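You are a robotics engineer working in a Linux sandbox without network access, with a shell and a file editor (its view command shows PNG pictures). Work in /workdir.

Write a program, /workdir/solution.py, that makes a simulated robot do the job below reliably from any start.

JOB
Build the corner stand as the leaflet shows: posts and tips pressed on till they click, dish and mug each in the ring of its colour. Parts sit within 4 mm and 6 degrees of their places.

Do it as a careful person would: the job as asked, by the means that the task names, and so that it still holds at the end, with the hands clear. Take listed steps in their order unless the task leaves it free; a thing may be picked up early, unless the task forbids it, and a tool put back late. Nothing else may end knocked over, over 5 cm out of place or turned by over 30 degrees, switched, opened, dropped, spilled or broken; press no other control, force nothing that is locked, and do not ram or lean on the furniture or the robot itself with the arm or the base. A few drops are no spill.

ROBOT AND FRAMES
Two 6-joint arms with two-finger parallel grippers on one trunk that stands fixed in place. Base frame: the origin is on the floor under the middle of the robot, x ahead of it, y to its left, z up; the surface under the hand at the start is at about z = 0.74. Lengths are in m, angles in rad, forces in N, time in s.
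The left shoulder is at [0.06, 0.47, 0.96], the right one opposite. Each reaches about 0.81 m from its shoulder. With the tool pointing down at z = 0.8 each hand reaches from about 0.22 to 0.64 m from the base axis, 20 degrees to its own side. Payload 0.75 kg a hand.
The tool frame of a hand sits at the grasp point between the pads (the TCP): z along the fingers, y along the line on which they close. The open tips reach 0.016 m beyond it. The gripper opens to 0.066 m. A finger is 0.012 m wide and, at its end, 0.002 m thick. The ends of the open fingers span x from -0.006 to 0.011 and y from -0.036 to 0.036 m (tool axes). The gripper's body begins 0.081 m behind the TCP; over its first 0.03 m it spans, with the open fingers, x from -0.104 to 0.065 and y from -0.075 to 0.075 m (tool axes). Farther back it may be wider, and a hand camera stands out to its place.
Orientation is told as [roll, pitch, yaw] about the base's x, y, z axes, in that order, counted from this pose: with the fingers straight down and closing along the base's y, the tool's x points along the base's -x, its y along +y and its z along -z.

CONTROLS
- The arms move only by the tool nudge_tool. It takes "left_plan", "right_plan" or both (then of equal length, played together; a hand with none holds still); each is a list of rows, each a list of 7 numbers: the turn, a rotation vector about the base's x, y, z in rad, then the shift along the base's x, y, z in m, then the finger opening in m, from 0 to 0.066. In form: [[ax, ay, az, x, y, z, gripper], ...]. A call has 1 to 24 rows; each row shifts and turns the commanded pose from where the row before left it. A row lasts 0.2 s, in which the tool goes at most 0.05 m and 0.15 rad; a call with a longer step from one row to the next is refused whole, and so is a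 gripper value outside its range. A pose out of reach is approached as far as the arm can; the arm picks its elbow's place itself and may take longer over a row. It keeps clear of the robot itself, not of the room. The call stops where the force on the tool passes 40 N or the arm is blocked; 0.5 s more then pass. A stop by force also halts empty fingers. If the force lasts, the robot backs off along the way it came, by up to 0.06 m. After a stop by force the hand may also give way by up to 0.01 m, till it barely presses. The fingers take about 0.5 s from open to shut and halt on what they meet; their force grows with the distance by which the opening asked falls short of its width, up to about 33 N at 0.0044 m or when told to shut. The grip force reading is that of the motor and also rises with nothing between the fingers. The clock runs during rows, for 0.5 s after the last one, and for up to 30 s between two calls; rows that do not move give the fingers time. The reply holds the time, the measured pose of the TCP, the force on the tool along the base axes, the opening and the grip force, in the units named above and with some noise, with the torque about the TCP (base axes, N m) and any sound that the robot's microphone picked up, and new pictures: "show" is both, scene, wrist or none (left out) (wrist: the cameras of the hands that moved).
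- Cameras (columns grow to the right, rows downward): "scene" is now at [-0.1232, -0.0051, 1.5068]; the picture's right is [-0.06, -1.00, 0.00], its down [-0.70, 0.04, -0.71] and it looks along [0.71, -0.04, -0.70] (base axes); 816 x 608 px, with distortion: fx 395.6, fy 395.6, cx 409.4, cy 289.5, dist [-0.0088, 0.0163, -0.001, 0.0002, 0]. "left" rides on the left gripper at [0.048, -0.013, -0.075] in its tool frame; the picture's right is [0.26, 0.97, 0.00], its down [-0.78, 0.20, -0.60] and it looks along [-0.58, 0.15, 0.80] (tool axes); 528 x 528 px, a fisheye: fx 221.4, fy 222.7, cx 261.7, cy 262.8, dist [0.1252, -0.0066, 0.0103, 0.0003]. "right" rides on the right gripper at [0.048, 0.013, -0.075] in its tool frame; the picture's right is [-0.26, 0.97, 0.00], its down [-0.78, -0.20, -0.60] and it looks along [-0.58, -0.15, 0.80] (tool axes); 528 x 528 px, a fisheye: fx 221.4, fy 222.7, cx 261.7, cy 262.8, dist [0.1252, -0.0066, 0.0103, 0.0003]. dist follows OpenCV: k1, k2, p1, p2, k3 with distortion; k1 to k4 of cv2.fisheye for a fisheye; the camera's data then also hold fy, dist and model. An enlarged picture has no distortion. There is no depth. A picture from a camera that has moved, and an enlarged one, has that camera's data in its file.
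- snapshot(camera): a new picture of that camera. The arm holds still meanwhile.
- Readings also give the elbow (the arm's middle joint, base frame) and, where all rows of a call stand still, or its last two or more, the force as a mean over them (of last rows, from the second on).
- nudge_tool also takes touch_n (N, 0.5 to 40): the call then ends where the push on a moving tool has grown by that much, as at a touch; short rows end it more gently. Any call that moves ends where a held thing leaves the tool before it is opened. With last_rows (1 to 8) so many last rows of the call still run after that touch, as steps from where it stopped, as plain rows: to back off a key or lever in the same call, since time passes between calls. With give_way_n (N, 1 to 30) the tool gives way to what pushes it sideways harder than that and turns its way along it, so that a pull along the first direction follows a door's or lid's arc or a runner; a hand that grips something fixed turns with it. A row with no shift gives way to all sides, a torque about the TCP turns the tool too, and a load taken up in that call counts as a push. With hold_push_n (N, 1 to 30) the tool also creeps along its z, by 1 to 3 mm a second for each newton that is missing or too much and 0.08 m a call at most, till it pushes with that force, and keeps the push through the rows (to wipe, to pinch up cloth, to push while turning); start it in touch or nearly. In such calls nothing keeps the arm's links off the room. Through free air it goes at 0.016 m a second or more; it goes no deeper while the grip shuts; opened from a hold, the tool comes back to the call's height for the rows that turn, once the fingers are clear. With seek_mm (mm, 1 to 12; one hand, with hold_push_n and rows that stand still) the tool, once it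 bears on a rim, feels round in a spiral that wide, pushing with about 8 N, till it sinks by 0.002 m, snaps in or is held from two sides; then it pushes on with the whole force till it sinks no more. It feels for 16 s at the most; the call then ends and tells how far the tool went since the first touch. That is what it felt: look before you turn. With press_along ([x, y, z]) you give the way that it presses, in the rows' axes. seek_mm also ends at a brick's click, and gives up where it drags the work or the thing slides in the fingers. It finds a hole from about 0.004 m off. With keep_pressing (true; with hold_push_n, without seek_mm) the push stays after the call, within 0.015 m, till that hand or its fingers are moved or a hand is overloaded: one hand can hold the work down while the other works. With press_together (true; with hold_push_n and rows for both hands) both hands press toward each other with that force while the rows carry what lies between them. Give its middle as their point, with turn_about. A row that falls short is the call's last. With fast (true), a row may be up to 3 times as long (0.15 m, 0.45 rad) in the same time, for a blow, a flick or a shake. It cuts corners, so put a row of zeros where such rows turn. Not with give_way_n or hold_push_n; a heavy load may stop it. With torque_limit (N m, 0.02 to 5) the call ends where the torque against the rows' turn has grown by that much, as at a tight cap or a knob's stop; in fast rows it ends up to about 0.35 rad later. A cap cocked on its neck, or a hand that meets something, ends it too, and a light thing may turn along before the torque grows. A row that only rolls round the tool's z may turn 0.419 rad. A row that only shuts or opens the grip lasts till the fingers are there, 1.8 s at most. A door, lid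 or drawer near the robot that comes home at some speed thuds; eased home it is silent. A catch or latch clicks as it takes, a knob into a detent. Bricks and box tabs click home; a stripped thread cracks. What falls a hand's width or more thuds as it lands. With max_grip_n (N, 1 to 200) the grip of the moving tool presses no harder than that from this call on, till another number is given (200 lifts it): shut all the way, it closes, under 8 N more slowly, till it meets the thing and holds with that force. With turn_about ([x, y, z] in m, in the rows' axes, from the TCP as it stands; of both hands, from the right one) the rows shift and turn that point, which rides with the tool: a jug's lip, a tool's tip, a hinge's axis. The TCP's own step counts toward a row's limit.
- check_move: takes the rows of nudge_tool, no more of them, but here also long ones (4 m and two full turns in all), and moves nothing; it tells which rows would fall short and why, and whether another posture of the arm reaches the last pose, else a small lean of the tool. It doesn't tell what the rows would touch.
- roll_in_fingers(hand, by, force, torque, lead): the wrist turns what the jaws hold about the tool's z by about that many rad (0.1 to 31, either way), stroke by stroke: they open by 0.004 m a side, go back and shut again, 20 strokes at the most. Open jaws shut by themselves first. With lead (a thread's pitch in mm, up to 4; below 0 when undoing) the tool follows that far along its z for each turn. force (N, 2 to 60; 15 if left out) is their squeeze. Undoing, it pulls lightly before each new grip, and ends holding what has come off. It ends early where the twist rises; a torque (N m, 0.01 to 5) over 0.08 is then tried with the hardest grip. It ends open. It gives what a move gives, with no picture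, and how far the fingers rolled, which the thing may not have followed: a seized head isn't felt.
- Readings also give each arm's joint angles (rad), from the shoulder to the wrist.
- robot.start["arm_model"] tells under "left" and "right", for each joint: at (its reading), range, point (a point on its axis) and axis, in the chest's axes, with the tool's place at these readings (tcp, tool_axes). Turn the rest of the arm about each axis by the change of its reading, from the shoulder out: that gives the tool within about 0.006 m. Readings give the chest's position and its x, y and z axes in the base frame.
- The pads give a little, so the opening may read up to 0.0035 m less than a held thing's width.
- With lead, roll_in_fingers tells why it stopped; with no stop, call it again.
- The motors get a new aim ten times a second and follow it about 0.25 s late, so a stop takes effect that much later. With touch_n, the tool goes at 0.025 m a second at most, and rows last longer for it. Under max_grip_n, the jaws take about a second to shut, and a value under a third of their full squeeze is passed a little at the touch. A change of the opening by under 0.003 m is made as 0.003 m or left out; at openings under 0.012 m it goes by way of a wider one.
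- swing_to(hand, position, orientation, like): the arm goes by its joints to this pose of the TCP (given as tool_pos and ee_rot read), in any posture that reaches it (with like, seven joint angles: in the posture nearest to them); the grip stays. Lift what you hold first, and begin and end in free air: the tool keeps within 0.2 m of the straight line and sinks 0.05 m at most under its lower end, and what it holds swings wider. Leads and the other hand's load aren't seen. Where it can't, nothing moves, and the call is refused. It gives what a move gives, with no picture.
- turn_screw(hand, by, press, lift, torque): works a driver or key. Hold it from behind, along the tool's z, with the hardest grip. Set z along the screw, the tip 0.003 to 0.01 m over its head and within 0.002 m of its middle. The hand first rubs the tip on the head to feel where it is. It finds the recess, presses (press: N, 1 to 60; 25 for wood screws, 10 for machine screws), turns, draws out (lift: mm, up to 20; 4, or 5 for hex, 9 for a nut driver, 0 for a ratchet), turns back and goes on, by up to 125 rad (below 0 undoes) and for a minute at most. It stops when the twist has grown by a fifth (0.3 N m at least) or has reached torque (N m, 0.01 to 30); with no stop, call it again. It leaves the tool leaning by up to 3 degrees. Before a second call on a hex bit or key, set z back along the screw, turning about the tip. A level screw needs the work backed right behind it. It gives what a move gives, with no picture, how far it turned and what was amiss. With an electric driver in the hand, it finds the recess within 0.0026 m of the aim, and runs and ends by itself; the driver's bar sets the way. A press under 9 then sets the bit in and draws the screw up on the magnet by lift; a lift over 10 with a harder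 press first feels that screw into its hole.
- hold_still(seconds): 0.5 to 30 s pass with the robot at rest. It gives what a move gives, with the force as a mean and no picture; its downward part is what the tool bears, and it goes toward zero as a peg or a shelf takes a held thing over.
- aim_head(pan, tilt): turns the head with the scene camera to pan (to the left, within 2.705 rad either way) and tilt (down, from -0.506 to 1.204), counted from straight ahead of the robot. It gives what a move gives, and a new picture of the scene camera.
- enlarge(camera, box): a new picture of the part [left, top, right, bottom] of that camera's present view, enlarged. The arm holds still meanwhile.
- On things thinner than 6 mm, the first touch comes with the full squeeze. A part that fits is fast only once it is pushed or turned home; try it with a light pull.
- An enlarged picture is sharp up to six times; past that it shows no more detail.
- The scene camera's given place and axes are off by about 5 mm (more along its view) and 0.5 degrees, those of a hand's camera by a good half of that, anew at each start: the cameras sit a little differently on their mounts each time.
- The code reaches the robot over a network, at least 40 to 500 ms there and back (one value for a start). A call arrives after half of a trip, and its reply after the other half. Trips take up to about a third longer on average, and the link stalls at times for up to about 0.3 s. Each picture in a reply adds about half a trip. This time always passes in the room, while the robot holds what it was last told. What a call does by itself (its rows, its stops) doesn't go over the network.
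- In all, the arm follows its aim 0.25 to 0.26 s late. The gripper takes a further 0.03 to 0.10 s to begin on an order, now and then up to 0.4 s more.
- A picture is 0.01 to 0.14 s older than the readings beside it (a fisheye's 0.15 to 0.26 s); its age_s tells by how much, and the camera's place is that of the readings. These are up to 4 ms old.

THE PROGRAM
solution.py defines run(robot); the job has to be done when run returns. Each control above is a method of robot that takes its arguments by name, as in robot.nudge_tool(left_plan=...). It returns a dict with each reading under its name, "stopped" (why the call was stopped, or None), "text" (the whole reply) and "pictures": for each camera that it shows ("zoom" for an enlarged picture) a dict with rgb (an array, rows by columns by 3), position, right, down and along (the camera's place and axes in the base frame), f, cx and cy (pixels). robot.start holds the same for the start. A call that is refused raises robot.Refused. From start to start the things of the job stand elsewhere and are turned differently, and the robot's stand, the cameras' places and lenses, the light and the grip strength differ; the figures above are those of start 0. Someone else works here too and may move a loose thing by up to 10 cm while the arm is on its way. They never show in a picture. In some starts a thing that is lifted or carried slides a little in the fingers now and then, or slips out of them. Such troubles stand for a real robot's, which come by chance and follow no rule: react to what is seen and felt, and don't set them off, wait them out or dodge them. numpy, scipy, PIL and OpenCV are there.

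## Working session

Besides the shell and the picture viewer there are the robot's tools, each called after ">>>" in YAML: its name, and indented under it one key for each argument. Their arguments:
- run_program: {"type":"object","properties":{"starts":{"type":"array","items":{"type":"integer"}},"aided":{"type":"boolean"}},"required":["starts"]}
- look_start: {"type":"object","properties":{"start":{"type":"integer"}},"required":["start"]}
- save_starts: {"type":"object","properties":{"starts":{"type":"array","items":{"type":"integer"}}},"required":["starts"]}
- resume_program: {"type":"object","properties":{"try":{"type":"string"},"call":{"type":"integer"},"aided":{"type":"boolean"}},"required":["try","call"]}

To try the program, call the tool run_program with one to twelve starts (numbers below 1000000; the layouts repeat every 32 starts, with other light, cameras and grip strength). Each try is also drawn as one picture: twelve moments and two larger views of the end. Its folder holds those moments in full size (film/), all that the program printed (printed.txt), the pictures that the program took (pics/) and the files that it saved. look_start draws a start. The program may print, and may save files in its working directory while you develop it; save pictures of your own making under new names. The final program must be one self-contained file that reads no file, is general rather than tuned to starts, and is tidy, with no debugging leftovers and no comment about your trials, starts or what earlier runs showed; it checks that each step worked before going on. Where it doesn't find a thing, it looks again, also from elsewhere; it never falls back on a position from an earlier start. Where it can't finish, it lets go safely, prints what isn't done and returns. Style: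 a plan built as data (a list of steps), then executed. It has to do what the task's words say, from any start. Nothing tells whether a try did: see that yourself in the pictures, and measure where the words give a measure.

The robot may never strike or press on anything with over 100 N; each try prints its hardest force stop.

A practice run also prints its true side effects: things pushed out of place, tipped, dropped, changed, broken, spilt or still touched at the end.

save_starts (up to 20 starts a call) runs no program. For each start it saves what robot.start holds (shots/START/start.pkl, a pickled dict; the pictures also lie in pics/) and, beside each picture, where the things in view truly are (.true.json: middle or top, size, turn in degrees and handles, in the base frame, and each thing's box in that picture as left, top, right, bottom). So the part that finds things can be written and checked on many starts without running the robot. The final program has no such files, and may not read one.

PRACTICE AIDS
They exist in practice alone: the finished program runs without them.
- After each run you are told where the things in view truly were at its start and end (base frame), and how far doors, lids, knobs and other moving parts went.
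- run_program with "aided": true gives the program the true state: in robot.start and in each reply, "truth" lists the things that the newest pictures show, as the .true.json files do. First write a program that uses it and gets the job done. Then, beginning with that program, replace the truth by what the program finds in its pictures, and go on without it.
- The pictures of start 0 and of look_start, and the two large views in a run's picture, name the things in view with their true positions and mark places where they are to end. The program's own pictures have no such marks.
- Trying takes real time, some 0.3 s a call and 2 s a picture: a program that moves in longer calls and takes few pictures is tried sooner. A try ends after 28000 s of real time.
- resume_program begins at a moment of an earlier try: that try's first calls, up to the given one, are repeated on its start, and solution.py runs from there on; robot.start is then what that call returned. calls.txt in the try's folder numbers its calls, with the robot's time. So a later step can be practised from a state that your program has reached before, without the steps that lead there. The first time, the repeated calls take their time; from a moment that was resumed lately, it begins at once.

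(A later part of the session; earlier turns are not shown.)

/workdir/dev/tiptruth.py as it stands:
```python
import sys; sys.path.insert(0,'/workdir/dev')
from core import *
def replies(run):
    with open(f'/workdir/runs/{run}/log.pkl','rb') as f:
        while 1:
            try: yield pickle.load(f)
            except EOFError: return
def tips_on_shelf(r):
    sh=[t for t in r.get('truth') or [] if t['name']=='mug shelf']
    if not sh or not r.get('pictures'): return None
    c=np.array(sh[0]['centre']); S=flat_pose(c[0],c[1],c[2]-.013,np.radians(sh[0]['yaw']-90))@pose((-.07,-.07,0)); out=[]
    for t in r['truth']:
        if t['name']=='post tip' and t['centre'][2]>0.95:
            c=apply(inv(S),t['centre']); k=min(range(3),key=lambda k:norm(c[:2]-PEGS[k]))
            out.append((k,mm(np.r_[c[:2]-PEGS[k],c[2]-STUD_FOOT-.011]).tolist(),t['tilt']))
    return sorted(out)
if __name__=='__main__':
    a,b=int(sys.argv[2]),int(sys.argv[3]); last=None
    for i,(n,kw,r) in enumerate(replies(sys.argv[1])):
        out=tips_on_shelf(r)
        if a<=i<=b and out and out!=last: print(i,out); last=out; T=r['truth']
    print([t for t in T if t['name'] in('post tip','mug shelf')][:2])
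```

```bash
cd /workdir; cat src/d_vision.py
```

```text
# ----------------------------------------------------------------------------
# Pictures, and fitting the models' edges to them
# ----------------------------------------------------------------------------

GRADIENT_UNIT = 1e-4


def camera_pose(picture):
    u, _, v = np.linalg.svd(np.array([picture["right"], picture["down"], picture["along"]], float).T)
    return pose(picture["position"], u @ v)


def features(rgb):
    """Brightness, orange against blue and green, on the scale of LOOKS."""
    red, green, blue = np.moveaxis(np.float32(rgb), -1, 0)
    total = red + green + blue + 30
    return np.stack([0.12 * np.log(total / 3), (red - blue) / total, (green - (red + blue) / 2) / total], -1)


def sample(image, pixels):
    flat = np.asarray(pixels, np.float32).reshape(-1, 2)
    grid = np.resize(flat, (len(flat) // 1024 + 1, 1024, 2))
    values = cv2.remap(image, grid, None, cv2.INTER_LINEAR, borderMode=cv2.BORDER_REPLICATE)
    return values.reshape(-1, image.shape[2])[:len(flat)].reshape(*np.shape(pixels)[:-1], image.shape[2])


class Rig:
    """What a camera rides on."""

    def __init__(self, frame):
        self.pose = frame


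class View:
    """A picture taken by a camera that sits at `mount` on `rig`."""

    def __init__(self, picture, rig, mount=np.eye(4)):
        self.rig, self.mount = rig, mount
        self.focal = np.array([picture["f"], picture.get("fy", picture["f"])], float)
        self.middle = np.array([picture["cx"], picture["cy"]], float)
        self.model, self.dist = picture.get("model"), picture.get("dist")
        self.rgb = np.ascontiguousarray(picture["rgb"], np.uint8)
        self.size = np.array(self.rgb.shape[1::-1])
        self.gradients = {}

    @property
    def pose(self):
        return self.rig.pose @ self.mount

    @property
    def eye(self):
        return self.pose[:3, 3]

    def project(self, points):
        p = apply(inv(self.pose), points)
        if self.model == "fisheye":
            angle = np.arctan2(np.hypot(p[..., :1], p[..., 1:2]), p[..., 2:])
            xy = unit(p[..., :2]) * angle * np.polyval([*self.dist[::-1], 1], angle ** 2)
        else:
            xy = p[..., :2] / np.maximum(p[..., 2:], 1e-4)
            if self.model:
                k1, k2, p1, p2, k3 = self.dist
                r2 = np.minimum((xy ** 2).sum(-1, keepdims=True), 4.0)
                xy = xy * (np.polyval([k3, k2, k1, 1], r2) + 2 * xy @ [[p2], [p1]]) + r2 * [p2, p1]
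        return xy * self.focal + self.middle

    def rays(self, pixels):
        xy = (pixels - self.middle) / self.focal
        if self.model == "fisheye":
            angles = np.linspace(0, 1.7, 600)
            angle = np.interp(norm(xy, axis=1), angles * np.polyval([*self.dist[::-1], 1], angles ** 2), angles)
            local = np.c_[unit(xy) * np.sin(angle)[:, None], np.cos(angle)]
        else:
            if self.model:
                xy = cv2.undistortPoints(xy[:, None], np.eye(3), np.array(self.dist, float))[:, 0]
            local = unit(np.c_[xy, np.ones(len(xy))])
        return local @ self.pose[:3, :3].T

    def shows(self, pixels, border=4):
        inside = ((pixels > border) & (pixels < self.size - 1 - border)).all(-1)
        if self.model == "fisheye":
            inside &= norm(pixels - self.middle, axis=-1) < 275
        return inside

    def scale_at(self, point):
        """About how many pixels a metre takes at that point."""
        return self.focal[0] / norm(point - self.eye)

    def detail(self, point):
        """The same, but nothing where the point is not in the picture."""
        return self.scale_at(point) * self.shows(self.project(point), 15)

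    def gradient(self, blur):
        """The steps of the features along the rows and the columns, as high as they are at an edge.

        It takes little memory: it counts in whole GRADIENT_UNITs, and is the smaller the more it is blurred.
        """
        if blur not in self.gradients:
            down, right = np.gradient(cv2.GaussianBlur(features(self.rgb), (0, 0), blur), axis=(0, 1))
            steps = np.dstack([right, down]) * float(2.5 * np.hypot(blur, 1) / GRADIENT_UNIT)
            self.gradients[blur] = cv2.resize(steps, (self.size // int(blur)).tolist()).astype(np.int16)
        return self.gradients[blur]


class Edges:
    """The points of a thing's edges at which a view should show a change of colour."""

    def __init__(self, view, thing, things, spacing=5.0):
        self.view, self.thing = view, thing
        eye, scale = view.eye, view.scale_at(thing.centre)
        pieces = [piece for solid in thing.solids
                  for piece in solid.edges(apply(inv(thing.pose), eye), max(spacing / scale, 0.0006))]
        local, along = (np.vstack(part) for part in zip(*pieces))
        points, along = apply(thing.pose, local), along @ thing.pose[:3, :3].T
        shown = view.shows(view.project(points)) & ((points - eye) @ view.pose[:3, Z] > 0.005)
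        local, points, along = local[shown], points[shown], along[shown]
        across = unit(np.cross(points - eye, along))
        beside = points + np.multiply.outer([-2.5 / scale - 0.0003, -0.0003, 0.0003, 2.5 / scale + 0.0003], across)
        depth, material, owner = (a.reshape(4, -1) for a in cast(things, eye, unit(beside - eye).reshape(-1, 3)))
        changes = np.nan_to_num(np.diff(LOOK[material], axis=0))
        change, (before, size, after) = changes[1], norm(changes, axis=2)
        front = np.argmin(depth[1:3], axis=0) + 1, np.arange(len(points))
        wooden = WOODEN[material].all(0)
        keep = ((owner[front] == things.index(thing)) & (abs(depth[front] - norm(points - eye, axis=1)) < 0.008)
                & (size > 0.05) & (np.maximum(before, after) < np.where(wooden, 0.6, 0.35) * size))
        for fickle, foils in FICKLE.items():
            keep &= (material != MATERIAL[fickle]).all(0) | np.isin(material, [MATERIAL[foil] for foil in foils]).any(0)
        self.local, self.change, self.wooden = local[keep], change[keep], wooden[keep]
        self.outward = -np.diff((owner[1:3, keep] == things.index(thing)).astype(int), axis=0)[0]
        self.pixels = self.targets = view.project(points[keep])
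        self.normals = unit(view.project(points[keep] + 1e-4 * along[keep]) - self.pixels)[:, ::-1] * [1, -1]
        side = view.project(points[keep] + 1e-4 * across[keep]) - self.pixels
        self.normals *= np.sign((side * self.normals).sum(1, keepdims=True))
        self.found = np.zeros(len(self.local), bool)

    def __len__(self):
        return len(self.local)

    def strength(self, steps, some=slice(None)):
        """The share of the expected change that is in these steps; between two kinds of wood any change counts."""
        change = np.float32(self.change[some])
        expected = (steps * (change / (change ** 2).sum(1, keepdims=True))).sum(-1)
        return np.where(self.wooden[some], np.hypot(2 * steps[..., 0], steps[..., 1]) / 0.13, expected)

    def search(self, reach):
        """Looks up to `reach` pixels across each edge for the change of colour."""
        offsets = np.arange(-reach - 4, reach + 4.1, 0.5)[:, None]
        line, along = self.pixels + offsets[..., None] * self.normals, self.normals[:, ::-1] * [1, -1]
        strip = np.mean([sample(self.view.rgb, line + k * along) for k in (-1.5, 0, 1.5)], axis=0)
        step = self.strength(8 * gaussian_filter1d(features(strip), 2.0, axis=0, order=1))
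        peak = (step >= np.roll(step, 1, 0)) & (step > np.roll(step, -1, 0)) & (abs(offsets) <= reach)
        merit = np.where(peak, np.minimum(step, 1.2) * np.exp(-(offsets / (1.3 * reach)) ** 2), 0)
        best, points = merit.argmax(0), np.arange(len(self))
        self.found = (merit[best, points] > 0) & (step[best, points] > 0.17)
        # The features tell which edge it is, but lean toward its dark side: the plain colours tell where it lies.
        slope = norm(gaussian_filter1d(strip, 1.5, axis=0, order=1), axis=-1)
        best = np.where(abs(offsets - offsets[best, 0]) <= 1.5, slope, 0).argmax(0).clip(1, len(offsets) - 2)
        before, top, after = (slope[best + k, points] for k in (-1, 0, 1))
        offset = offsets[best, 0] + 0.25 * np.clip((before - after) / np.minimum(before - 2 * top + after, -1e-9), -1, 1)
        self.targets = self.pixels + np.where(self.found, offset, 0)[:, None] * self.normals

    def errors(self):
        return ((self.targets - self.view.project(apply(self.thing.pose, self.local))) * self.normals).sum(1)

    def contrast(self, gradient, pixels, some=slice(None)):
        """For each set of places of the points: how well the edges show there, 1 at best."""
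        steps = sample(gradient, (pixels + 0.5) * (gradient.shape[1::-1] / self.view.size) - 0.5)
        x, y = np.float32(GRADIENT_UNIT * self.normals[some]).T[..., None]
        across = self.strength(x * steps[..., :3] + y * steps[..., 3:], some)
        along = self.strength(y * steps[..., :3] - x * steps[..., 3:], some)
        return np.clip(2.5 * (across - abs(along)), -0.3, 1).mean(-1)

    def motion(self, body):
        """How the points move in the picture with a twist of a body."""
        sign = self.thing.moves_with(body) - (body is self.view.rig)
        if not sign:
            return np.zeros((len(self), 2, 6))
        points = apply(self.thing.pose, self.local)
        here = self.view.project(points)
        shift = np.stack([self.view.project(points + 1e-5 * axis) - here for axis in np.eye(3)], -1) / 1e-5
        return sign * np.concatenate([shift, np.cross((points - body.pose[:3, 3])[:, None], shift)], -1)

    def slopes(self, free):
        """How the errors fall with a twist of each free body."""
        return np.hstack([np.einsum("ij,ijk->ik", self.normals, self.motion(body)) for body in free])


def all_edges(views, things, subjects):
    return [edges for view in views for thing in subjects if len(edges := Edges(view, thing, things))]


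def likeness(views, things, subjects):
    """How well the subjects' edges show in the pictures (1 at best), and how many points of them are in sight."""
    edges = all_edges(views, things, subjects)
    count = sum(map(len, edges))
    return sum(len(e) * e.contrast(e.view.gradient(1), e.pixels) for e in edges) / (count + 3), count


def move_body(body, twist, things):
    """Twists a body, and with it what it holds."""
    before = body.pose
    body.pose = twisted(before, twist)
    for thing in things:
        if thing is not body and thing.moves_with(body):
            thing.pose = body.pose @ inv(before) @ thing.pose


def hunt(views, things, subjects, body, covariance, effort=1.0):
    """Tries many likely twists of a body, and applies the one that lays the edges best on the pictures."""
    edges = all_edges(views, things, subjects)
    if not edges:
        return
    some = slice(None, None, sum(map(len, edges)) // 200 + 1)
    root = np.linalg.cholesky(covariance)
    motions = [e.motion(body)[some] @ root for e in edges]
    shares = np.array([len(m) for m in motions]) / sum(map(len, motions))
    random, best = np.random.default_rng(0), np.zeros((1, 6))
    for width, count in zip((1.3, 0.45, 0.2, 0.1), (effort * np.array([4000, 2000, 1000, 1000])).astype(int)):
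        tries = np.vstack([best, np.resize(best, (count, 6)) + width * random.standard_normal((count, 6))])
        score = -0.004 * (tries ** 2).sum(1)
        for e, motion, share in zip(edges, motions, shares):
            blur = 2 ** int(np.log2(np.clip(width * np.median(norm(motion, axis=(1, 2))) / 2.5, 1, 8)))
            for batch in np.array_split(np.arange(len(tries)), len(tries) // 1000 + 1):
                pixels = e.pixels[some] + np.tensordot(tries[batch], motion, (1, 2))
                score[batch] += share * e.contrast(e.view.gradient(blur), pixels, some)
        best = tries[np.argsort(-score)[:25]]
    move_body(body, root @ best[0], things)


def fit(views, things, subjects, priors, reaches=(8, 5, 3), starts=None):
    """Moves the bodies in `priors` (body: covariance) till the subjects' edges lie on the pictures.

    `starts` has the poses from which some priors count. Returns the covariance of each body.
    """
    free = list(priors)
    firmness = block_diag(*[inv(priors[body]) for body in free])
    moved = np.concatenate([twist_between((starts or {}).get(body, body.pose), body.pose) for body in free])
    for reach in reaches:
        edges = all_edges(views, things, subjects)
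        for e in edges:
            e.search(reach)
        slopes = [e.slopes(free) for e in edges]
        for width in (0.6 * reach, 0.35 * reach, 0.25 * reach):
            normal, pull = firmness.copy(), -firmness @ moved
            for e, slope in zip(edges, slopes):
                noise = np.hypot(1.0, 0.00025 * e.view.scale_at(e.thing.centre))
                errors = e.errors()
                weight = e.found / (1 + (errors / width) ** 2) ** 2 / noise ** 2
                # A whole outline may show a little too wide or too narrow: that tells nothing of the distance.
                swell = weight * e.outward
                weighted = slope.T * weight - np.outer(slope.T @ swell, swell) / (swell @ e.outward + 2 / noise ** 2)
                normal += weighted @ slope
                pull += weighted @ errors
            step = np.linalg.solve(normal, pull)
            moved = moved + step
            for body, twist in zip(free, step.reshape(-1, 6)):
                move_body(body, twist, things)
    covariance = inv(normal)
    return {body: covariance[6 * k:6 * k + 6, 6 * k:6 * k + 6] for k, body in enumerate(free)}


def scan(view, things, floors, kind, attitudes, within):
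    """Scores and poses at which one more thing, resting on one of the floors, would fit the picture."""
    grid = np.mgrid[0:view.size[1]:3, 0:view.size[0]:3][::-1]
    pixels = grid.reshape(2, -1).T
    rays = view.rays(pixels)
    depth, material, _ = cast(floors, view.eye, rays)
    spots = view.eye + rays * np.minimum(depth, 9)[:, None]
    explained = np.isfinite(cast([thing for thing in things if thing not in floors], view.eye, rays)[0])
    explained = cv2.dilate(explained.reshape(grid.shape[1:]).astype(np.float32), np.ones((3, 3)))
    gradient = view.gradient(1.5 if kind in ROUND else 2.5)
    gradient = gradient * (1 - cv2.resize(explained, gradient.shape[1::-1]))[..., None]
    usable = np.flatnonzero(view.shows(pixels) & within(spots))
    patches = np.c_[pixels // (0.25 * view.focal), material][usable]
    guesses = []
    for patch in np.unique(patches, axis=0):
        places = spots[usable[(patches == patch).all(1)]]
        middle, floor = places.mean(0), "table or tray" if kind == "base" else list(LOOKS)[int(patch[2])]
        backdrop = Thing("floor", pose(middle), [box((-2, 2), (-2, 2), (-0.02, 0), floor)])
        for attitude in attitudes:
            thing = Thing(kind, pose(middle) @ attitude)
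            edges = Edges(view, thing, [thing, backdrop], 3.0)
            if len(edges) < 10:
                continue
            points, shifts = apply(thing.pose, edges.local), places - middle
            for count, keep in ((14, len(shifts) // 30 + 10), (60, 25)):
                some = slice(None, None, max(1, len(points) // count))
                scores = edges.contrast(gradient, view.project(points[some] + shifts[:, None]), some)
                order = np.argsort(-scores)[:keep]
                shifts, scores = shifts[order], scores[order]
            guesses += zip(scores, pose(shifts) @ thing.pose)
    return guesses


def colouring(view, things, thing):
    """How well a view shows a thing's colours; the base must not show a shelf's ring, nor a tray the table's wood."""
    pixels = view.project(thing.centre) + thing.size * view.scale_at(thing.centre) * DISC
    pixels = pixels[view.shows(pixels)]
    _, material, owner = cast(things, view.eye, view.rays(pixels))
    own, shown = owner == things.index(thing), features(sample(view.rgb, pixels))[:, 1:]
    if not own.any():
        return 1.0
    orange, green = shown[own].T
    if thing.kind == "base":
        return max(0, 1 - 20 * np.mean((orange < -0.15) | (green > 0.12)))
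    if thing.kind == "tray":
        return np.clip(1.5 - 2 * np.mean(orange > np.percentile(shown[:, 0], (10, 75)).mean()), 0, 1)
    hues = LOOK[material[own], 1:]
    coloured = norm(hues, axis=1) > 0.2
    right = coloured & ((shown[own] * hues).sum(1) > 0.35 * (hues ** 2).sum(1))
    return min(1, 1.3 * (right.sum() + 1) / (coloured.sum() + 1))
```

```bash
cd /workdir; cat src/g_routes.py; python3 dev/build.py
```

```text
# ----------------------------------------------------------------------------
# Grasps, and routes from where a part is to its seat
# ----------------------------------------------------------------------------

# The ways to hold each round part: the width between the fingers, how far off the axis and how high they hold it,
# how far beyond the TCP, and what that costs.
HOLDS = {"post": [(0.018, 0, 0.068, 0.002, 0.0), (0.018, 0, 0.068, 0.011, 0.5)],
         "tip": [(0.02, 0, 0.0145, 0.009, 0.0), (0.02, 0, 0.012, 0.011, 0.5)],
         "dish": [(0.056, 0, 0.016, 0.009, 0.5), (WALL, 0.0265, 0.016, 0.009, 0.0), (WALL, -0.0265, 0.016, 0.009, 0.0)],
         "mug": [(0.048, 0, 0.052, 0.002, 0.0), (0.048, 0, 0.06, 0.011, 0.8)]}
RELAY_COST = 5.0


class Grasp(NamedTuple):
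    tool: np.ndarray    # the tool's pose in the part's frame
    width: np.ndarray   # of the part between the fingers
    cost: np.ndarray


class Route(NamedTuple):
    cost: float
    part: Thing
    arm: Arm
    tool: np.ndarray    # the tool's pose as it takes the part
    width: float
    ghosts: list        # if the part is only set aside: things that it is to keep clear of, though they are not there


def cheapest(routes):
    return min(routes, key=lambda route: route.cost)


def opening_for(width):
    return np.minimum(width + 0.02, OPEN) * (width > 0)


def grasps_of(kind):
    """All the grasps of a part: a round one is held by its sides or its wall, a shelf by its wall."""
    def fingers_at(point, heading, leans, depth, width, costs):
        return pose(point) @ leaning(heading, leans) @ pose((-0.003, 0, -depth)), np.full(len(leans), width), costs

    families = []
    for width, aside, height, depth, cost in HOLDS.get(kind, ()):
        leans = np.arange(-3.1, 3.15, 0.1) if kind in ("post", "tip") else np.arange(-0.3, 1.0 if aside else 1.5, 0.05)
        families.append(fingers_at((0, aside, height), 0, leans, depth, width, cost + np.minimum((leans - 0.35) ** 2, 1.5)))
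    if kind not in HOLDS:
        leans, wall = np.arange(-0.3, 0.75, 0.1), quadrant(WALL / 2)
        for start, end, share in ((0, 1, 0.42), (0, 1, 0.54), (-1, 0, 0.58), (-1, 0, 0.46), (4, 5, 0.5), (9, 10, 0.5)):
            along = wall[end] - wall[start]
            families += [fingers_at((*wall[start] + share * along, 0.022), np.arctan2(y, x), leans, 0.009, WALL, (leans - 0.2) ** 2)
                         for x, y in (along, -along)]
    return Grasp(*map(np.concatenate, zip(*families)))


def pushes_on(part):
    """The ways to press on a part's top with the shut fingers leaning so far that the outer side of one lies level."""
    leans, sides = np.array(list(itertools.product((1.04, 1.11, 1.18), (-1, 1)))).T
    backs = FINGER_BACK * np.c_[np.ones(6), -sides, np.ones(6)]
    return Grasp(pose(2 * part.middle) @ leaning(0, leans) @ about(Z, sides * np.pi / 2) @ pose(-backs),
                 np.zeros(6), 5 * (1.18 - leans))


def same_poses(kind, frame):
    """The poses in which a part looks as it does in this one, and in which the fingers can get round it."""
    return frame @ all_round(1 if kind not in ROUND else 24 if abs(frame[2, 2]) > 0.5 else 2)


def surface_points(solid, spacing):
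    points = []
    for a, b, c in solid.corners()[ConvexHull(solid.corners()).simplices]:
        count = int(max(norm(b - a), norm(c - a), norm(c - b)) / spacing * 1.5) + 1
        points += [a + (i * (b - a) + j * (c - a)) / count for i in range(count + 1) for j in range(count + 1 - i)]
    points = np.array(points)
    return np.vstack([solid.corners(), points[np.unique(points // spacing, axis=0, return_index=True)[1]]])


@functools.cache
def hand_points(side):
    """Points on the shut hand, how they move as it opens, and the distance that each is to keep."""
    parts = list(map(surface_points, hand_solids(side, 0), (0.005, 0.005, 0.012, 0.012, 0.02, 0.028, 0.02, 0.014)))
    points = np.vstack(parts)
    parting = np.repeat([-0.5, 0.5, -0.5, 0.5, 0, 0, 0, 0], list(map(len, parts)))
    return points, np.outer(parting, (0, 1, 0)), 0.08 * (FINGER[0][2] - points[:, Z])


class Terrain:
    """The things as seen from straight above: how high they reach, and how much room there is beside them."""

    CELL, LAYER = 0.0025, 0.003
    CORNER = REACH_LOW - 0.05

    def __init__(self, things):
        self.cells = np.stack(np.meshgrid(*map(np.arange, self.CORNER, REACH_HIGH + 0.1, [self.CELL] * 2), indexing="ij"), -1)
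        self.height = heights(things, self.cells.reshape(-1, 2))[0].reshape(self.cells.shape[:2])
        levels = np.arange(TABLE_TOP + 1e-4, self.height.max() + self.LAYER, self.LAYER)
        self.beside = np.array([cv2.distanceTransform((self.height < z).astype(np.uint8), cv2.DIST_L2, 5).clip(0, 255)
                                .astype(np.uint8) for z in levels])

    def room_at(self, points):
        """How far each point could be moved sideways before it met something."""
        row, column = np.moveaxis(np.clip((points[..., :2] - self.CORNER) / self.CELL + 0.5, 0,
                                          np.array(self.height.shape) - 1).astype(int), -1, 0)
        layer = np.clip((points[..., Z] - TABLE_TOP) / self.LAYER + 1, 0, len(self.beside) - 1).astype(int)
        return np.where(points[..., Z] > self.height[row, column], self.beside[layer, row, column] - 0.5, -1) * self.CELL

    def room(self, arm, joints, opening, under=0.001, load=np.zeros((0, 3))):
        """The room round an arm in each posture, with some points that it carries and a gap kept under it all."""
        points, parting, margins = hand_points(arm.side)
        _, _, elbow, wrist, *_ = arm.linkage.frames(joints + arm.error[:6])
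        forearm = np.linspace(elbow[:, :3, 3], wrist[:, :3, 3], 12, axis=1)
        tools = arm.true_pose(joints)
        points = np.hstack([apply(tools, points + np.multiply.outer(opening, parting)), apply(tools, load), forearm])
        margins = np.r_[margins, np.zeros(len(load)), np.full(12, 0.05)]
        return (self.room_at(points - np.outer(margins + under, UP)) - margins).min(1)

    def free_spots(self, radius):
        """Places among the things, and so surely over the table, where the floor is level and clear all round."""
        outline = self.cells[self.height > TABLE_TOP + 0.001]
        sides = ConvexHull(outline).equations
        disc = cv2.getStructuringElement(cv2.MORPH_ELLIPSE, (2 * int(radius / self.CELL) + 1,) * 2)
        free = ((cv2.dilate(self.height, disc) - cv2.erode(self.height, disc) < 0.001) & (self.height < TABLE_TOP + 0.007)
                & (self.cells @ sides[:, :2].T + sides[:, 2] < -0.02).all(-1))
        spots, depths = np.dstack([self.cells, self.height])[free], cv2.distanceTransform(free.astype(np.uint8), cv2.DIST_L2, 5)[free]
        chosen = []
        while len(spots):
            chosen.append(spots[depths.argmax()])
            apart = norm(spots - chosen[-1], axis=1) > 0.045
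            spots, depths = spots[apart], depths[apart]
        return chosen

    def path(self, arm, goal, opening):
        """Joint angles that lead straight up, across at the least safe height, and straight down to the goal."""
        load = np.zeros((0, 3))
        if arm.held:
            load = apply(inv(arm.pose) @ arm.held.pose, np.vstack([surface_points(s, 0.012) for s in arm.held.solids]))
        for height in max(arm.pose[2, 3], goal[2, 3]) + np.arange(0, 0.4, 0.025):
            up, down = (arm.joints_for(raised(end, np.linspace(0, height - end[2, 3], int((height - end[2, 3]) / 0.025) + 2)),
                                       JOINT_LOW[2]).clip(JOINT_LOW - 0.1, JOINT_HIGH) for end in (arm.pose, goal))
            across = np.linspace(up[-1], down[-1], int(max(abs(down[-1] - up[-1]) / (0.045, 0.06, 0.1, 0.12, 0.12, 0.12))) + 2)
            path = np.vstack([up[1:], across[1:], down[-2::-1]])
            if self.room(arm, across, opening, 0.025, load).min() > 0.025 and abs(np.diff(path, axis=0)).max() < 0.6:
                return path
        raise Trouble(f"the {arm.name} arm has no free way")


class Planner:
    """Chooses the arm, the grasp and any stops on the table by which a part gets to its seat."""

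    def __init__(self, scene, part, seat, ghosts=(), leniency=0.0):
        self.arms, self.part, self.seats = scene.arms, part, same_poses(part.kind, seat)
        self.grasps, self.ghosts, self.leniency = grasps_of(part.kind), ghosts, leniency
        others = [thing for thing in scene.things if thing is not part]
        self.now = Terrain(others)
        self.later = Terrain([*others, *ghosts]) if ghosts else self.now

    def costs(self, terrain, arm, frames, grasps, leniency):
        """How awkward it is to hold the part in each frame by each grasp; infinite where it can't be done."""
        tools, openings = (frames[:, None] @ grasps.tool).reshape(-1, 4, 4), np.tile(opening_for(grasps.width), len(frames))
        wrists = tools[:, :2, 3] - arm.linkage.hand * tools[:, :2, Z]
        usable = np.flatnonzero((tools[:, 2, Z] < -0.25) & (norm(wrists, axis=1) > WRIST_TO_TRUNK)
                                & (apply(tools, HAND_BULGE)[:, 0, X] > BODY_FRONT))
        costs = np.full(len(tools), np.inf)
        margin = np.array([0.0, 0.02, 0.05, 0.15, 0.08, 0.15]) * (1 - leniency)
        for height in (0.025, 0.0):
            joints = arm.joints_for(raised(tools[usable], height)).reshape(-1, 6)
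            within = within_limits(joints, margin)
            usable, joints = usable[within], joints[within]
        for some in np.array_split(np.arange(len(usable)), len(usable) // 300 + 1) if len(usable) else ():
            room = terrain.room(arm, joints[some], openings[usable[some]], 0.001 - 0.002 * leniency)
            _, _, bend, roll, wrist, spin = joints[some].T
            costs[usable[some]] = np.where(
                room < 0.003 - 0.002 * leniency, np.inf,
                (0.006 / room.clip(0.001, 0.02)) ** 2 + (np.maximum(0.95 - bend, 0) / 0.33) ** 2
                + (np.maximum(0.7 - wrist, 0) / 0.35) ** 2 + 0.6 * roll ** 2 + 0.08 * spin ** 2
                + sum(2.5 * np.exp(-(norm(joints[some] - bad, axis=1) / 0.4) ** 2) for bad in arm.bad_postures))
        return costs.reshape(len(frames), len(grasps.tool))

    def direct(self):
        """For each arm and grasp: the cost of going straight to the seat."""
        return {arm: self.costs(self.later, arm, self.seats, self.grasps, self.leniency).min(0) + self.grasps.cost
                for arm in self.arms}

    def relays(self):
        """Poses in which the part may be put down, the cost of going on from each, and the cost for each arm
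        and grasp of going by way of them."""
        kind = self.part.kind
        attitudes = [pose()] if kind in ROUND else list(upright(kind, 12))
        if self.part.pose[2, 2] < 0.5 and kind in LYING_RADIUS:
            attitudes += list(lying(kind, 12))
        spots = np.repeat(self.later.free_spots(0.7 * self.part.size + 0.01), len(attitudes), axis=0)
        if not len(spots):
            raise Trouble(f"there is no room to put the {kind} down")
        stops = [same_poses(kind, pose(spot) @ attitude) for spot, attitude in zip(spots, itertools.cycle(attitudes))]
        sizes = [len(stop) for stop in stops]
        hard_to_see = 1.5 * (kind == "tip") * (spots[:, Z] < TABLE_TOP + 0.002)  # wood on wood
        reach = {arm: np.minimum.reduceat(self.costs(self.later, arm, np.vstack(stops), self.grasps, self.leniency),
                                          np.cumsum(sizes) - sizes) for arm in self.arms}
        relayed = self.direct
        for _ in range(3):
            rest = RELAY_COST + hard_to_see + np.min([(reach[arm] + np.minimum(self.direct[arm], relayed[arm])).min(1)
                                                      for arm in self.arms], axis=0)
            relayed = {arm: (reach[arm] + rest[:, None]).min(0) + self.grasps.cost for arm in self.arms}
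        return np.vstack(stops), np.repeat(rest, sizes), relayed

    def best(self, frame, grasps, onward, terrain):
        """The best of some grasps of the part in a frame, given for each arm and grasp the cost of going on."""
        frames, routes = same_poses(self.part.kind, frame), []
        for arm in self.arms:
            costs = self.costs(terrain, arm, frames, grasps, self.leniency) + onward[arm]
            which, grasp = np.unravel_index(costs.argmin(), costs.shape)
            routes.append(Route(costs.min(), self.part, arm, frames[which] @ grasps.tool[grasp], grasps.width[grasp], self.ghosts))
        return cheapest(routes)

    def pick(self, onward, terrain):
        return self.best(self.part.pose, self.grasps, onward, terrain)

    def push(self):
        pushes = pushes_on(self.part)
        return self.best(self.seats[0], pushes, dict.fromkeys(self.arms, pushes.cost), self.now)

    def straight(self):
        return self.pick(self.direct, self.now)

    def relayed(self):
        return self.pick(self.relays[2], self.now)

    def hemmed_in(self):
        """Whether the part will be hard to take once the ghosts are there."""
        anywhere = dict.fromkeys(self.arms, self.grasps.cost)
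        return self.pick(anywhere, self.later).cost > self.pick(anywhere, self.now).cost + RELAY_COST

    def place(self, arm, to_seat):
        """Where a held part is to go next: its pose there and, unless that is its seat, how far over it it is let go."""
        def costs_at(frames):
            return self.costs(self.later, arm, frames, grasp, 1.0)[:, 0]

        grasp = Grasp((inv(self.part.pose) @ arm.pose)[None], np.array([arm.gap]), 0.0)
        seat_costs = costs_at(self.seats) + (0 if to_seat else np.inf)
        if seat_costs.min() > RELAY_COST + 3:
            stops, rest, _ = self.relays
            for fall in (0.0, 0.008, 0.016, 0.03):
                costs = costs_at(raised(stops, fall)) + np.minimum(rest, 100) + 200 * bool(fall)
                if costs.min() < seat_costs.min():
                    return stops[costs.argmin()], fall
        if np.isinf(seat_costs.min()):
            raise Trouble(f"there is no place for the {self.part.kind}")
        return self.seats[seat_costs.argmin()], None
unused local edges eye
2032 lines; longest 134 ; over 120: 22
```

```bash
cd /workdir; cp -r src old/v11; awk 'length>120 && $1 !~ /^LOG/ {print FILENAME":"FNR": "$0}' src/*.py; cat dev/sub.py; cat dev/runner.py | head -120
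```

```text
src/d_vision.py:161:         offset = offsets[best, 0] + 0.25 * np.clip((before - after) / np.minimum(before - 2 * top + after, -1e-9), -1, 1)
src/e_arm.py:220:         """Presses down at a point of the tool with one force after the other, and keeps the tool straight over the goal.
src/f_scene.py:171:                     return [thing for floor in floors for thing in self.guesses(kinds, attitudes, self.of_kind(*floor), scanned)]
src/f_scene.py:206:         scanned = [guess for view in views for guess in scan(view, self.bodies, floors, kind, attitudes, self.in_work_area)]
src/f_scene.py:242:         """Slides a resting thing, or one that an arm holds, to where it fits the views best; gives its likeness there."""
src/g_routes.py:47:         families.append(fingers_at((0, aside, height), 0, leans, depth, width, cost + np.minimum((leans - 0.35) ** 2, 1.5)))
src/g_routes.py:52:             families += [fingers_at((*wall[start] + share * along, 0.022), np.arctan2(y, x), leans, 0.009, WALL, (leans - 0.2) ** 2)
src/g_routes.py:95:         self.cells = np.stack(np.meshgrid(*map(np.arange, self.CORNER, REACH_HIGH + 0.1, [self.CELL] * 2), indexing="ij"), -1)
src/g_routes.py:106:         return np.where(points[..., Z] > self.height[row, column], self.beside[layer, row, column] - 0.5, -1) * self.CELL
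src/g_routes.py:123:         free = ((cv2.dilate(self.height, disc) - cv2.erode(self.height, disc) < 0.001) & (self.height < TABLE_TOP + 0.007)
src/g_routes.py:125:         spots, depths = np.dstack([self.cells, self.height])[free], cv2.distanceTransform(free.astype(np.uint8), cv2.DIST_L2, 5)[free]
src/g_routes.py:139:             up, down = (arm.joints_for(raised(end, np.linspace(0, height - end[2, 3], int((height - end[2, 3]) / 0.025) + 2)),
src/g_routes.py:141:             across = np.linspace(up[-1], down[-1], int(max(abs(down[-1] - up[-1]) / (0.045, 0.06, 0.1, 0.12, 0.12, 0.12))) + 2)
src/g_routes.py:160:         tools, openings = (frames[:, None] @ grasps.tool).reshape(-1, 4, 4), np.tile(opening_for(grasps.width), len(frames))
src/g_routes.py:215:             routes.append(Route(costs.min(), self.part, arm, frames[which] @ grasps.tool[grasp], grasps.width[grasp], self.ghosts))
src/g_routes.py:237:         """Where a held part is to go next: its pose there and, unless that is its seat, how far over it it is let go."""
src/h_job.py:79:         """The pose from which an arm's camera best sees the foot of what the other arm holds, across that one's view."""
src/h_job.py:81:         turns, leans, distances = np.array(list(itertools.product(np.linspace(-0.6, 0.6, 5), (0.65, 0.8, 0.95), (0.2, 0.26)))).T
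src/h_job.py:89:             _, materials, _ = cast(self.scene.bodies, eye, unit(foot + np.vstack([0.007 * CUBE, 0.012 * CUBE]) + 0.005 * UP - eye))
src/h_job.py:115:         goals = raised(pose((*spot, TABLE_TOP)) @ leaning(arm.heading(np.r_[spot, 0]), 0.15), np.arange(0.19, 0.36, 0.04))
src/h_job.py:175:             arm.settle(raised(goal, seat.depth - seat.tight + 0.004), foot, angle=0.025 if part.kind in ROUND else 0.009, tries=5)
src/h_job.py:197:             with contextlib.suppress(Trouble):  # too little of the tip shows by now: it is taken to be where the hand is
def sub(path, a, b):
    path='/workdir/'+path; s=open(path).read(); assert s.count(a)==1, (path,s.count(a),a); open(path,'w').write(s.replace(a,b))
def between(path, a, b, new):
    path='/workdir/'+path; s=open(path).read(); i=s.index(a); j=s.index(b,i+1) if b else len(s); open(path,'w').write(s[:i]+new+s[j:])
import sys,time,io,traceback; sys.path.insert(0,'/workdir/dev')
import core
from core import *
from tiptruth import tips_on_shelf
class P(pickle.Pickler):
    def persistent_id(s,o): return 'robot' if isinstance(o,Rec) else None
def run(robot):
    cv2.setNumThreads(1)
    cfg=json.load(open('/workdir/dev/cfg.json')); rec=Rec(robot); out=open('dev.log','w'); t0=time.time(); S=dict(n=0,truth=[],base=0)
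    def say(*a): print('%3d %4.0f'%(rec.n+S['base'],time.time()-t0),*a,file=out,flush=True)
    put=rec._put
    def _put(name,kw,r):
        if r.get('truth') and r.get('pictures'): S['truth']=r['truth']
        if r.get('heard'): say('   heard',r['heard'])
        if r.get('stopped'): say('   STOPPED',r['stopped'])
        put(name,kw,r); rec._last=r
    rec._put=_put
    NAMES={'marble stand base':'base','bamboo post':'post','post tip':'tip','round soap dish':'dish','tooth mug':'mug'}
    def err(t):
        if t is None: return None
        c=[(np.array(u['centre']),u) for u in S['truth'] if NAMES.get(u['name'],u['name'])==t.kind]
        if not c: return None
        mid=apply(t.pose,{'base':(.07,.07,.016),'soap shelf':(.07,.07,.0145),'mug shelf':(.07,.07,.013),'dish':(0,0,.0115),'mug':(0,0,.037)}.get(t.kind,t.middle))
        p,u=min(c,key=lambda a:norm(a[0]-mid)); return mid-p,u
    def LOG(tag,*a):
        if tag=='camera': say(tag,a[0],mm(a[1]),'q%.2f'%a[2][0])
        elif tag=='found':
            if a[1]>0.2: e=err(a[2]); say(tag,a[0],'%.2f'%a[1],a[2].centre.round(3),'axis',a[2].pose[:3,2].round(1),mm(e[0]) if e else '')
        elif tag=='recheck':
            if a[1]<0.45: say(tag,a[0].kind,'q%.2f share%.2f'%a[1:])
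        elif tag=='look':
            sc,arm,part,views,subjects,starts,q=a; S['n']+=1; E=all_edges(views,sc.bodies,subjects)
            for e in E: e.search(3)
            if cfg.get('dump'):
                keep=[(v.rgb,v.gradients) for v in views]
                for v in views: v.rgb=cv2.imencode('.png',v.rgb.astype(np.uint8))[1]; v.gradients={}
                with open('look%03d.pk'%S['n'],'wb') as f: P(f).dump((sc,arm,part,views,subjects))
                for v,(a_,b_) in zip(views,keep): v.rgb,v.gradients=a_,b_
            ims=[draw(v,E) for v in views]; ims=[cv2.resize(im,(int(im.shape[1]*528/im.shape[0]),528)) for im in ims]
            cv2.imwrite('dbg%03d_%s.jpg'%(S['n'],part.kind.replace(' ','') if part else 'x'),np.hstack(ims)[...,::-1],[1,92])
            e=err(part); eb=err((sc.of_kind('base') or [None])[0])
            rel=''
            if part and part.in_hand: rel=' inhand '+str(mm(twist_between(inv(starts[arm.hand])@starts[part],inv(arm.pose)@part.pose)))
            elif part: rel=' part '+str(mm(twist_between(starts[part],part.pose)[:3]))
            say('  look#%d'%S['n'],'q',np.round(q,2),'hand',mm(twist_between(starts[arm.hand],arm.pose)),rel,*(['err',mm(e[0]-eb[0]),'tilt',e[1]['tilt']] if e and eb else []))
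        elif tag=='route':
            r=a[1]; g=inv(r.part.pose)@r.tool; say('ROUTE',r.part.kind+'(aside)'*bool(r.ghosts),'on the x',r.arm.name,'cost %.1f lean %.2f w%.0f'%(r.cost,np.arccos(np.clip(-r.tool[2,2],-1,1)),r.width*1e3),r.part.place.round(3),r.arm.joints_for(r.tool).round(2))
        elif tag=='push': r=a[0]; say(' PUSH',r.part.kind,r.arm.name,'cost %.1f lean %.2f'%(r.cost,np.arccos(-r.tool[2,2])),r.arm.joints_for(r.tool).round(2))
        elif tag=='grasp': arm,part,g=a; say('  grasp miss',mm(twist_between(part.pose@g,arm.pose)))
        elif tag=='deliver': arm,f,seated=a; say(' deliver','seat' if seated else 'stop',f[:3,3].round(3),'gap %.1f'%(arm.gap*1e3),arm.joints_for(f@inv(arm.held.pose)@arm.pose).round(2))
        elif tag in('hover','down'): part,seat=a[-2:]; say('  '+tag,mm(twist_between(seat,part.pose)))
        elif tag=='press': arm,f,st=a; say('  press',f,mm(twist_between(st,arm.pose)),'F',arm.reading('ft_force'))
        elif tag=='state':
            b=a[0]
            keep,b.troubles=b.troubles,None
            with open('state%03d.pk'%(rec.n+S['base']),'wb') as f: P(f).dump((b,rec.start))
            b.troubles=keep
            if cfg.get('steps') and 13-len(b.to_do())>=cfg['steps']: raise SystemExit
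        elif tag=='truth':
            if S['truth'] or a: say('  TRUTH',tips_on_shelf(rec.snapshot(camera='scene')),*a)
        else: say(tag,*a)
    core.LOG=LOG; core.print=lambda *a:(say('PRINT',*a),print(*a))
    if cfg.get('patch'): exec(open('/workdir/dev/patch.py').read(),core.__dict__)
    try:
        if robot.start.get('time')==0: core.run(rec)
        else:
            def when(run,call): return next(float(l.split()[1]) for l in open(glob.glob('/workdir/runs/%s*/calls.txt'%run)[0]) if l.split()[0]==str(call))
            cfg['resume']=min(cfg['resume'],key=lambda c:abs(when(c[0],c[-1])-robot.start['time'])); S['base']=cfg['resume'][1]; say('resumed',cfg['resume'])
            u=pickle.Unpickler(open(glob.glob('/workdir/runs/%s/state%03d.pk'%tuple(cfg['resume'][:2]))[0],'rb')); u.persistent_load=lambda p:rec
            b,rec.start=u.load(); upgrade(b); S['base']=cfg['resume'][-1]; cfg['rec']=rec; cfg['now']=robot.start; b.troubles=(Trouble,rec.Refused); (core.experiment(b,cfg) if cfg.get('experiment') else b.build())
    except SystemExit: pass
    except Exception:
        say(traceback.format_exc()); print('CRASH',traceback.format_exc()[-300:])
    say('end')
```

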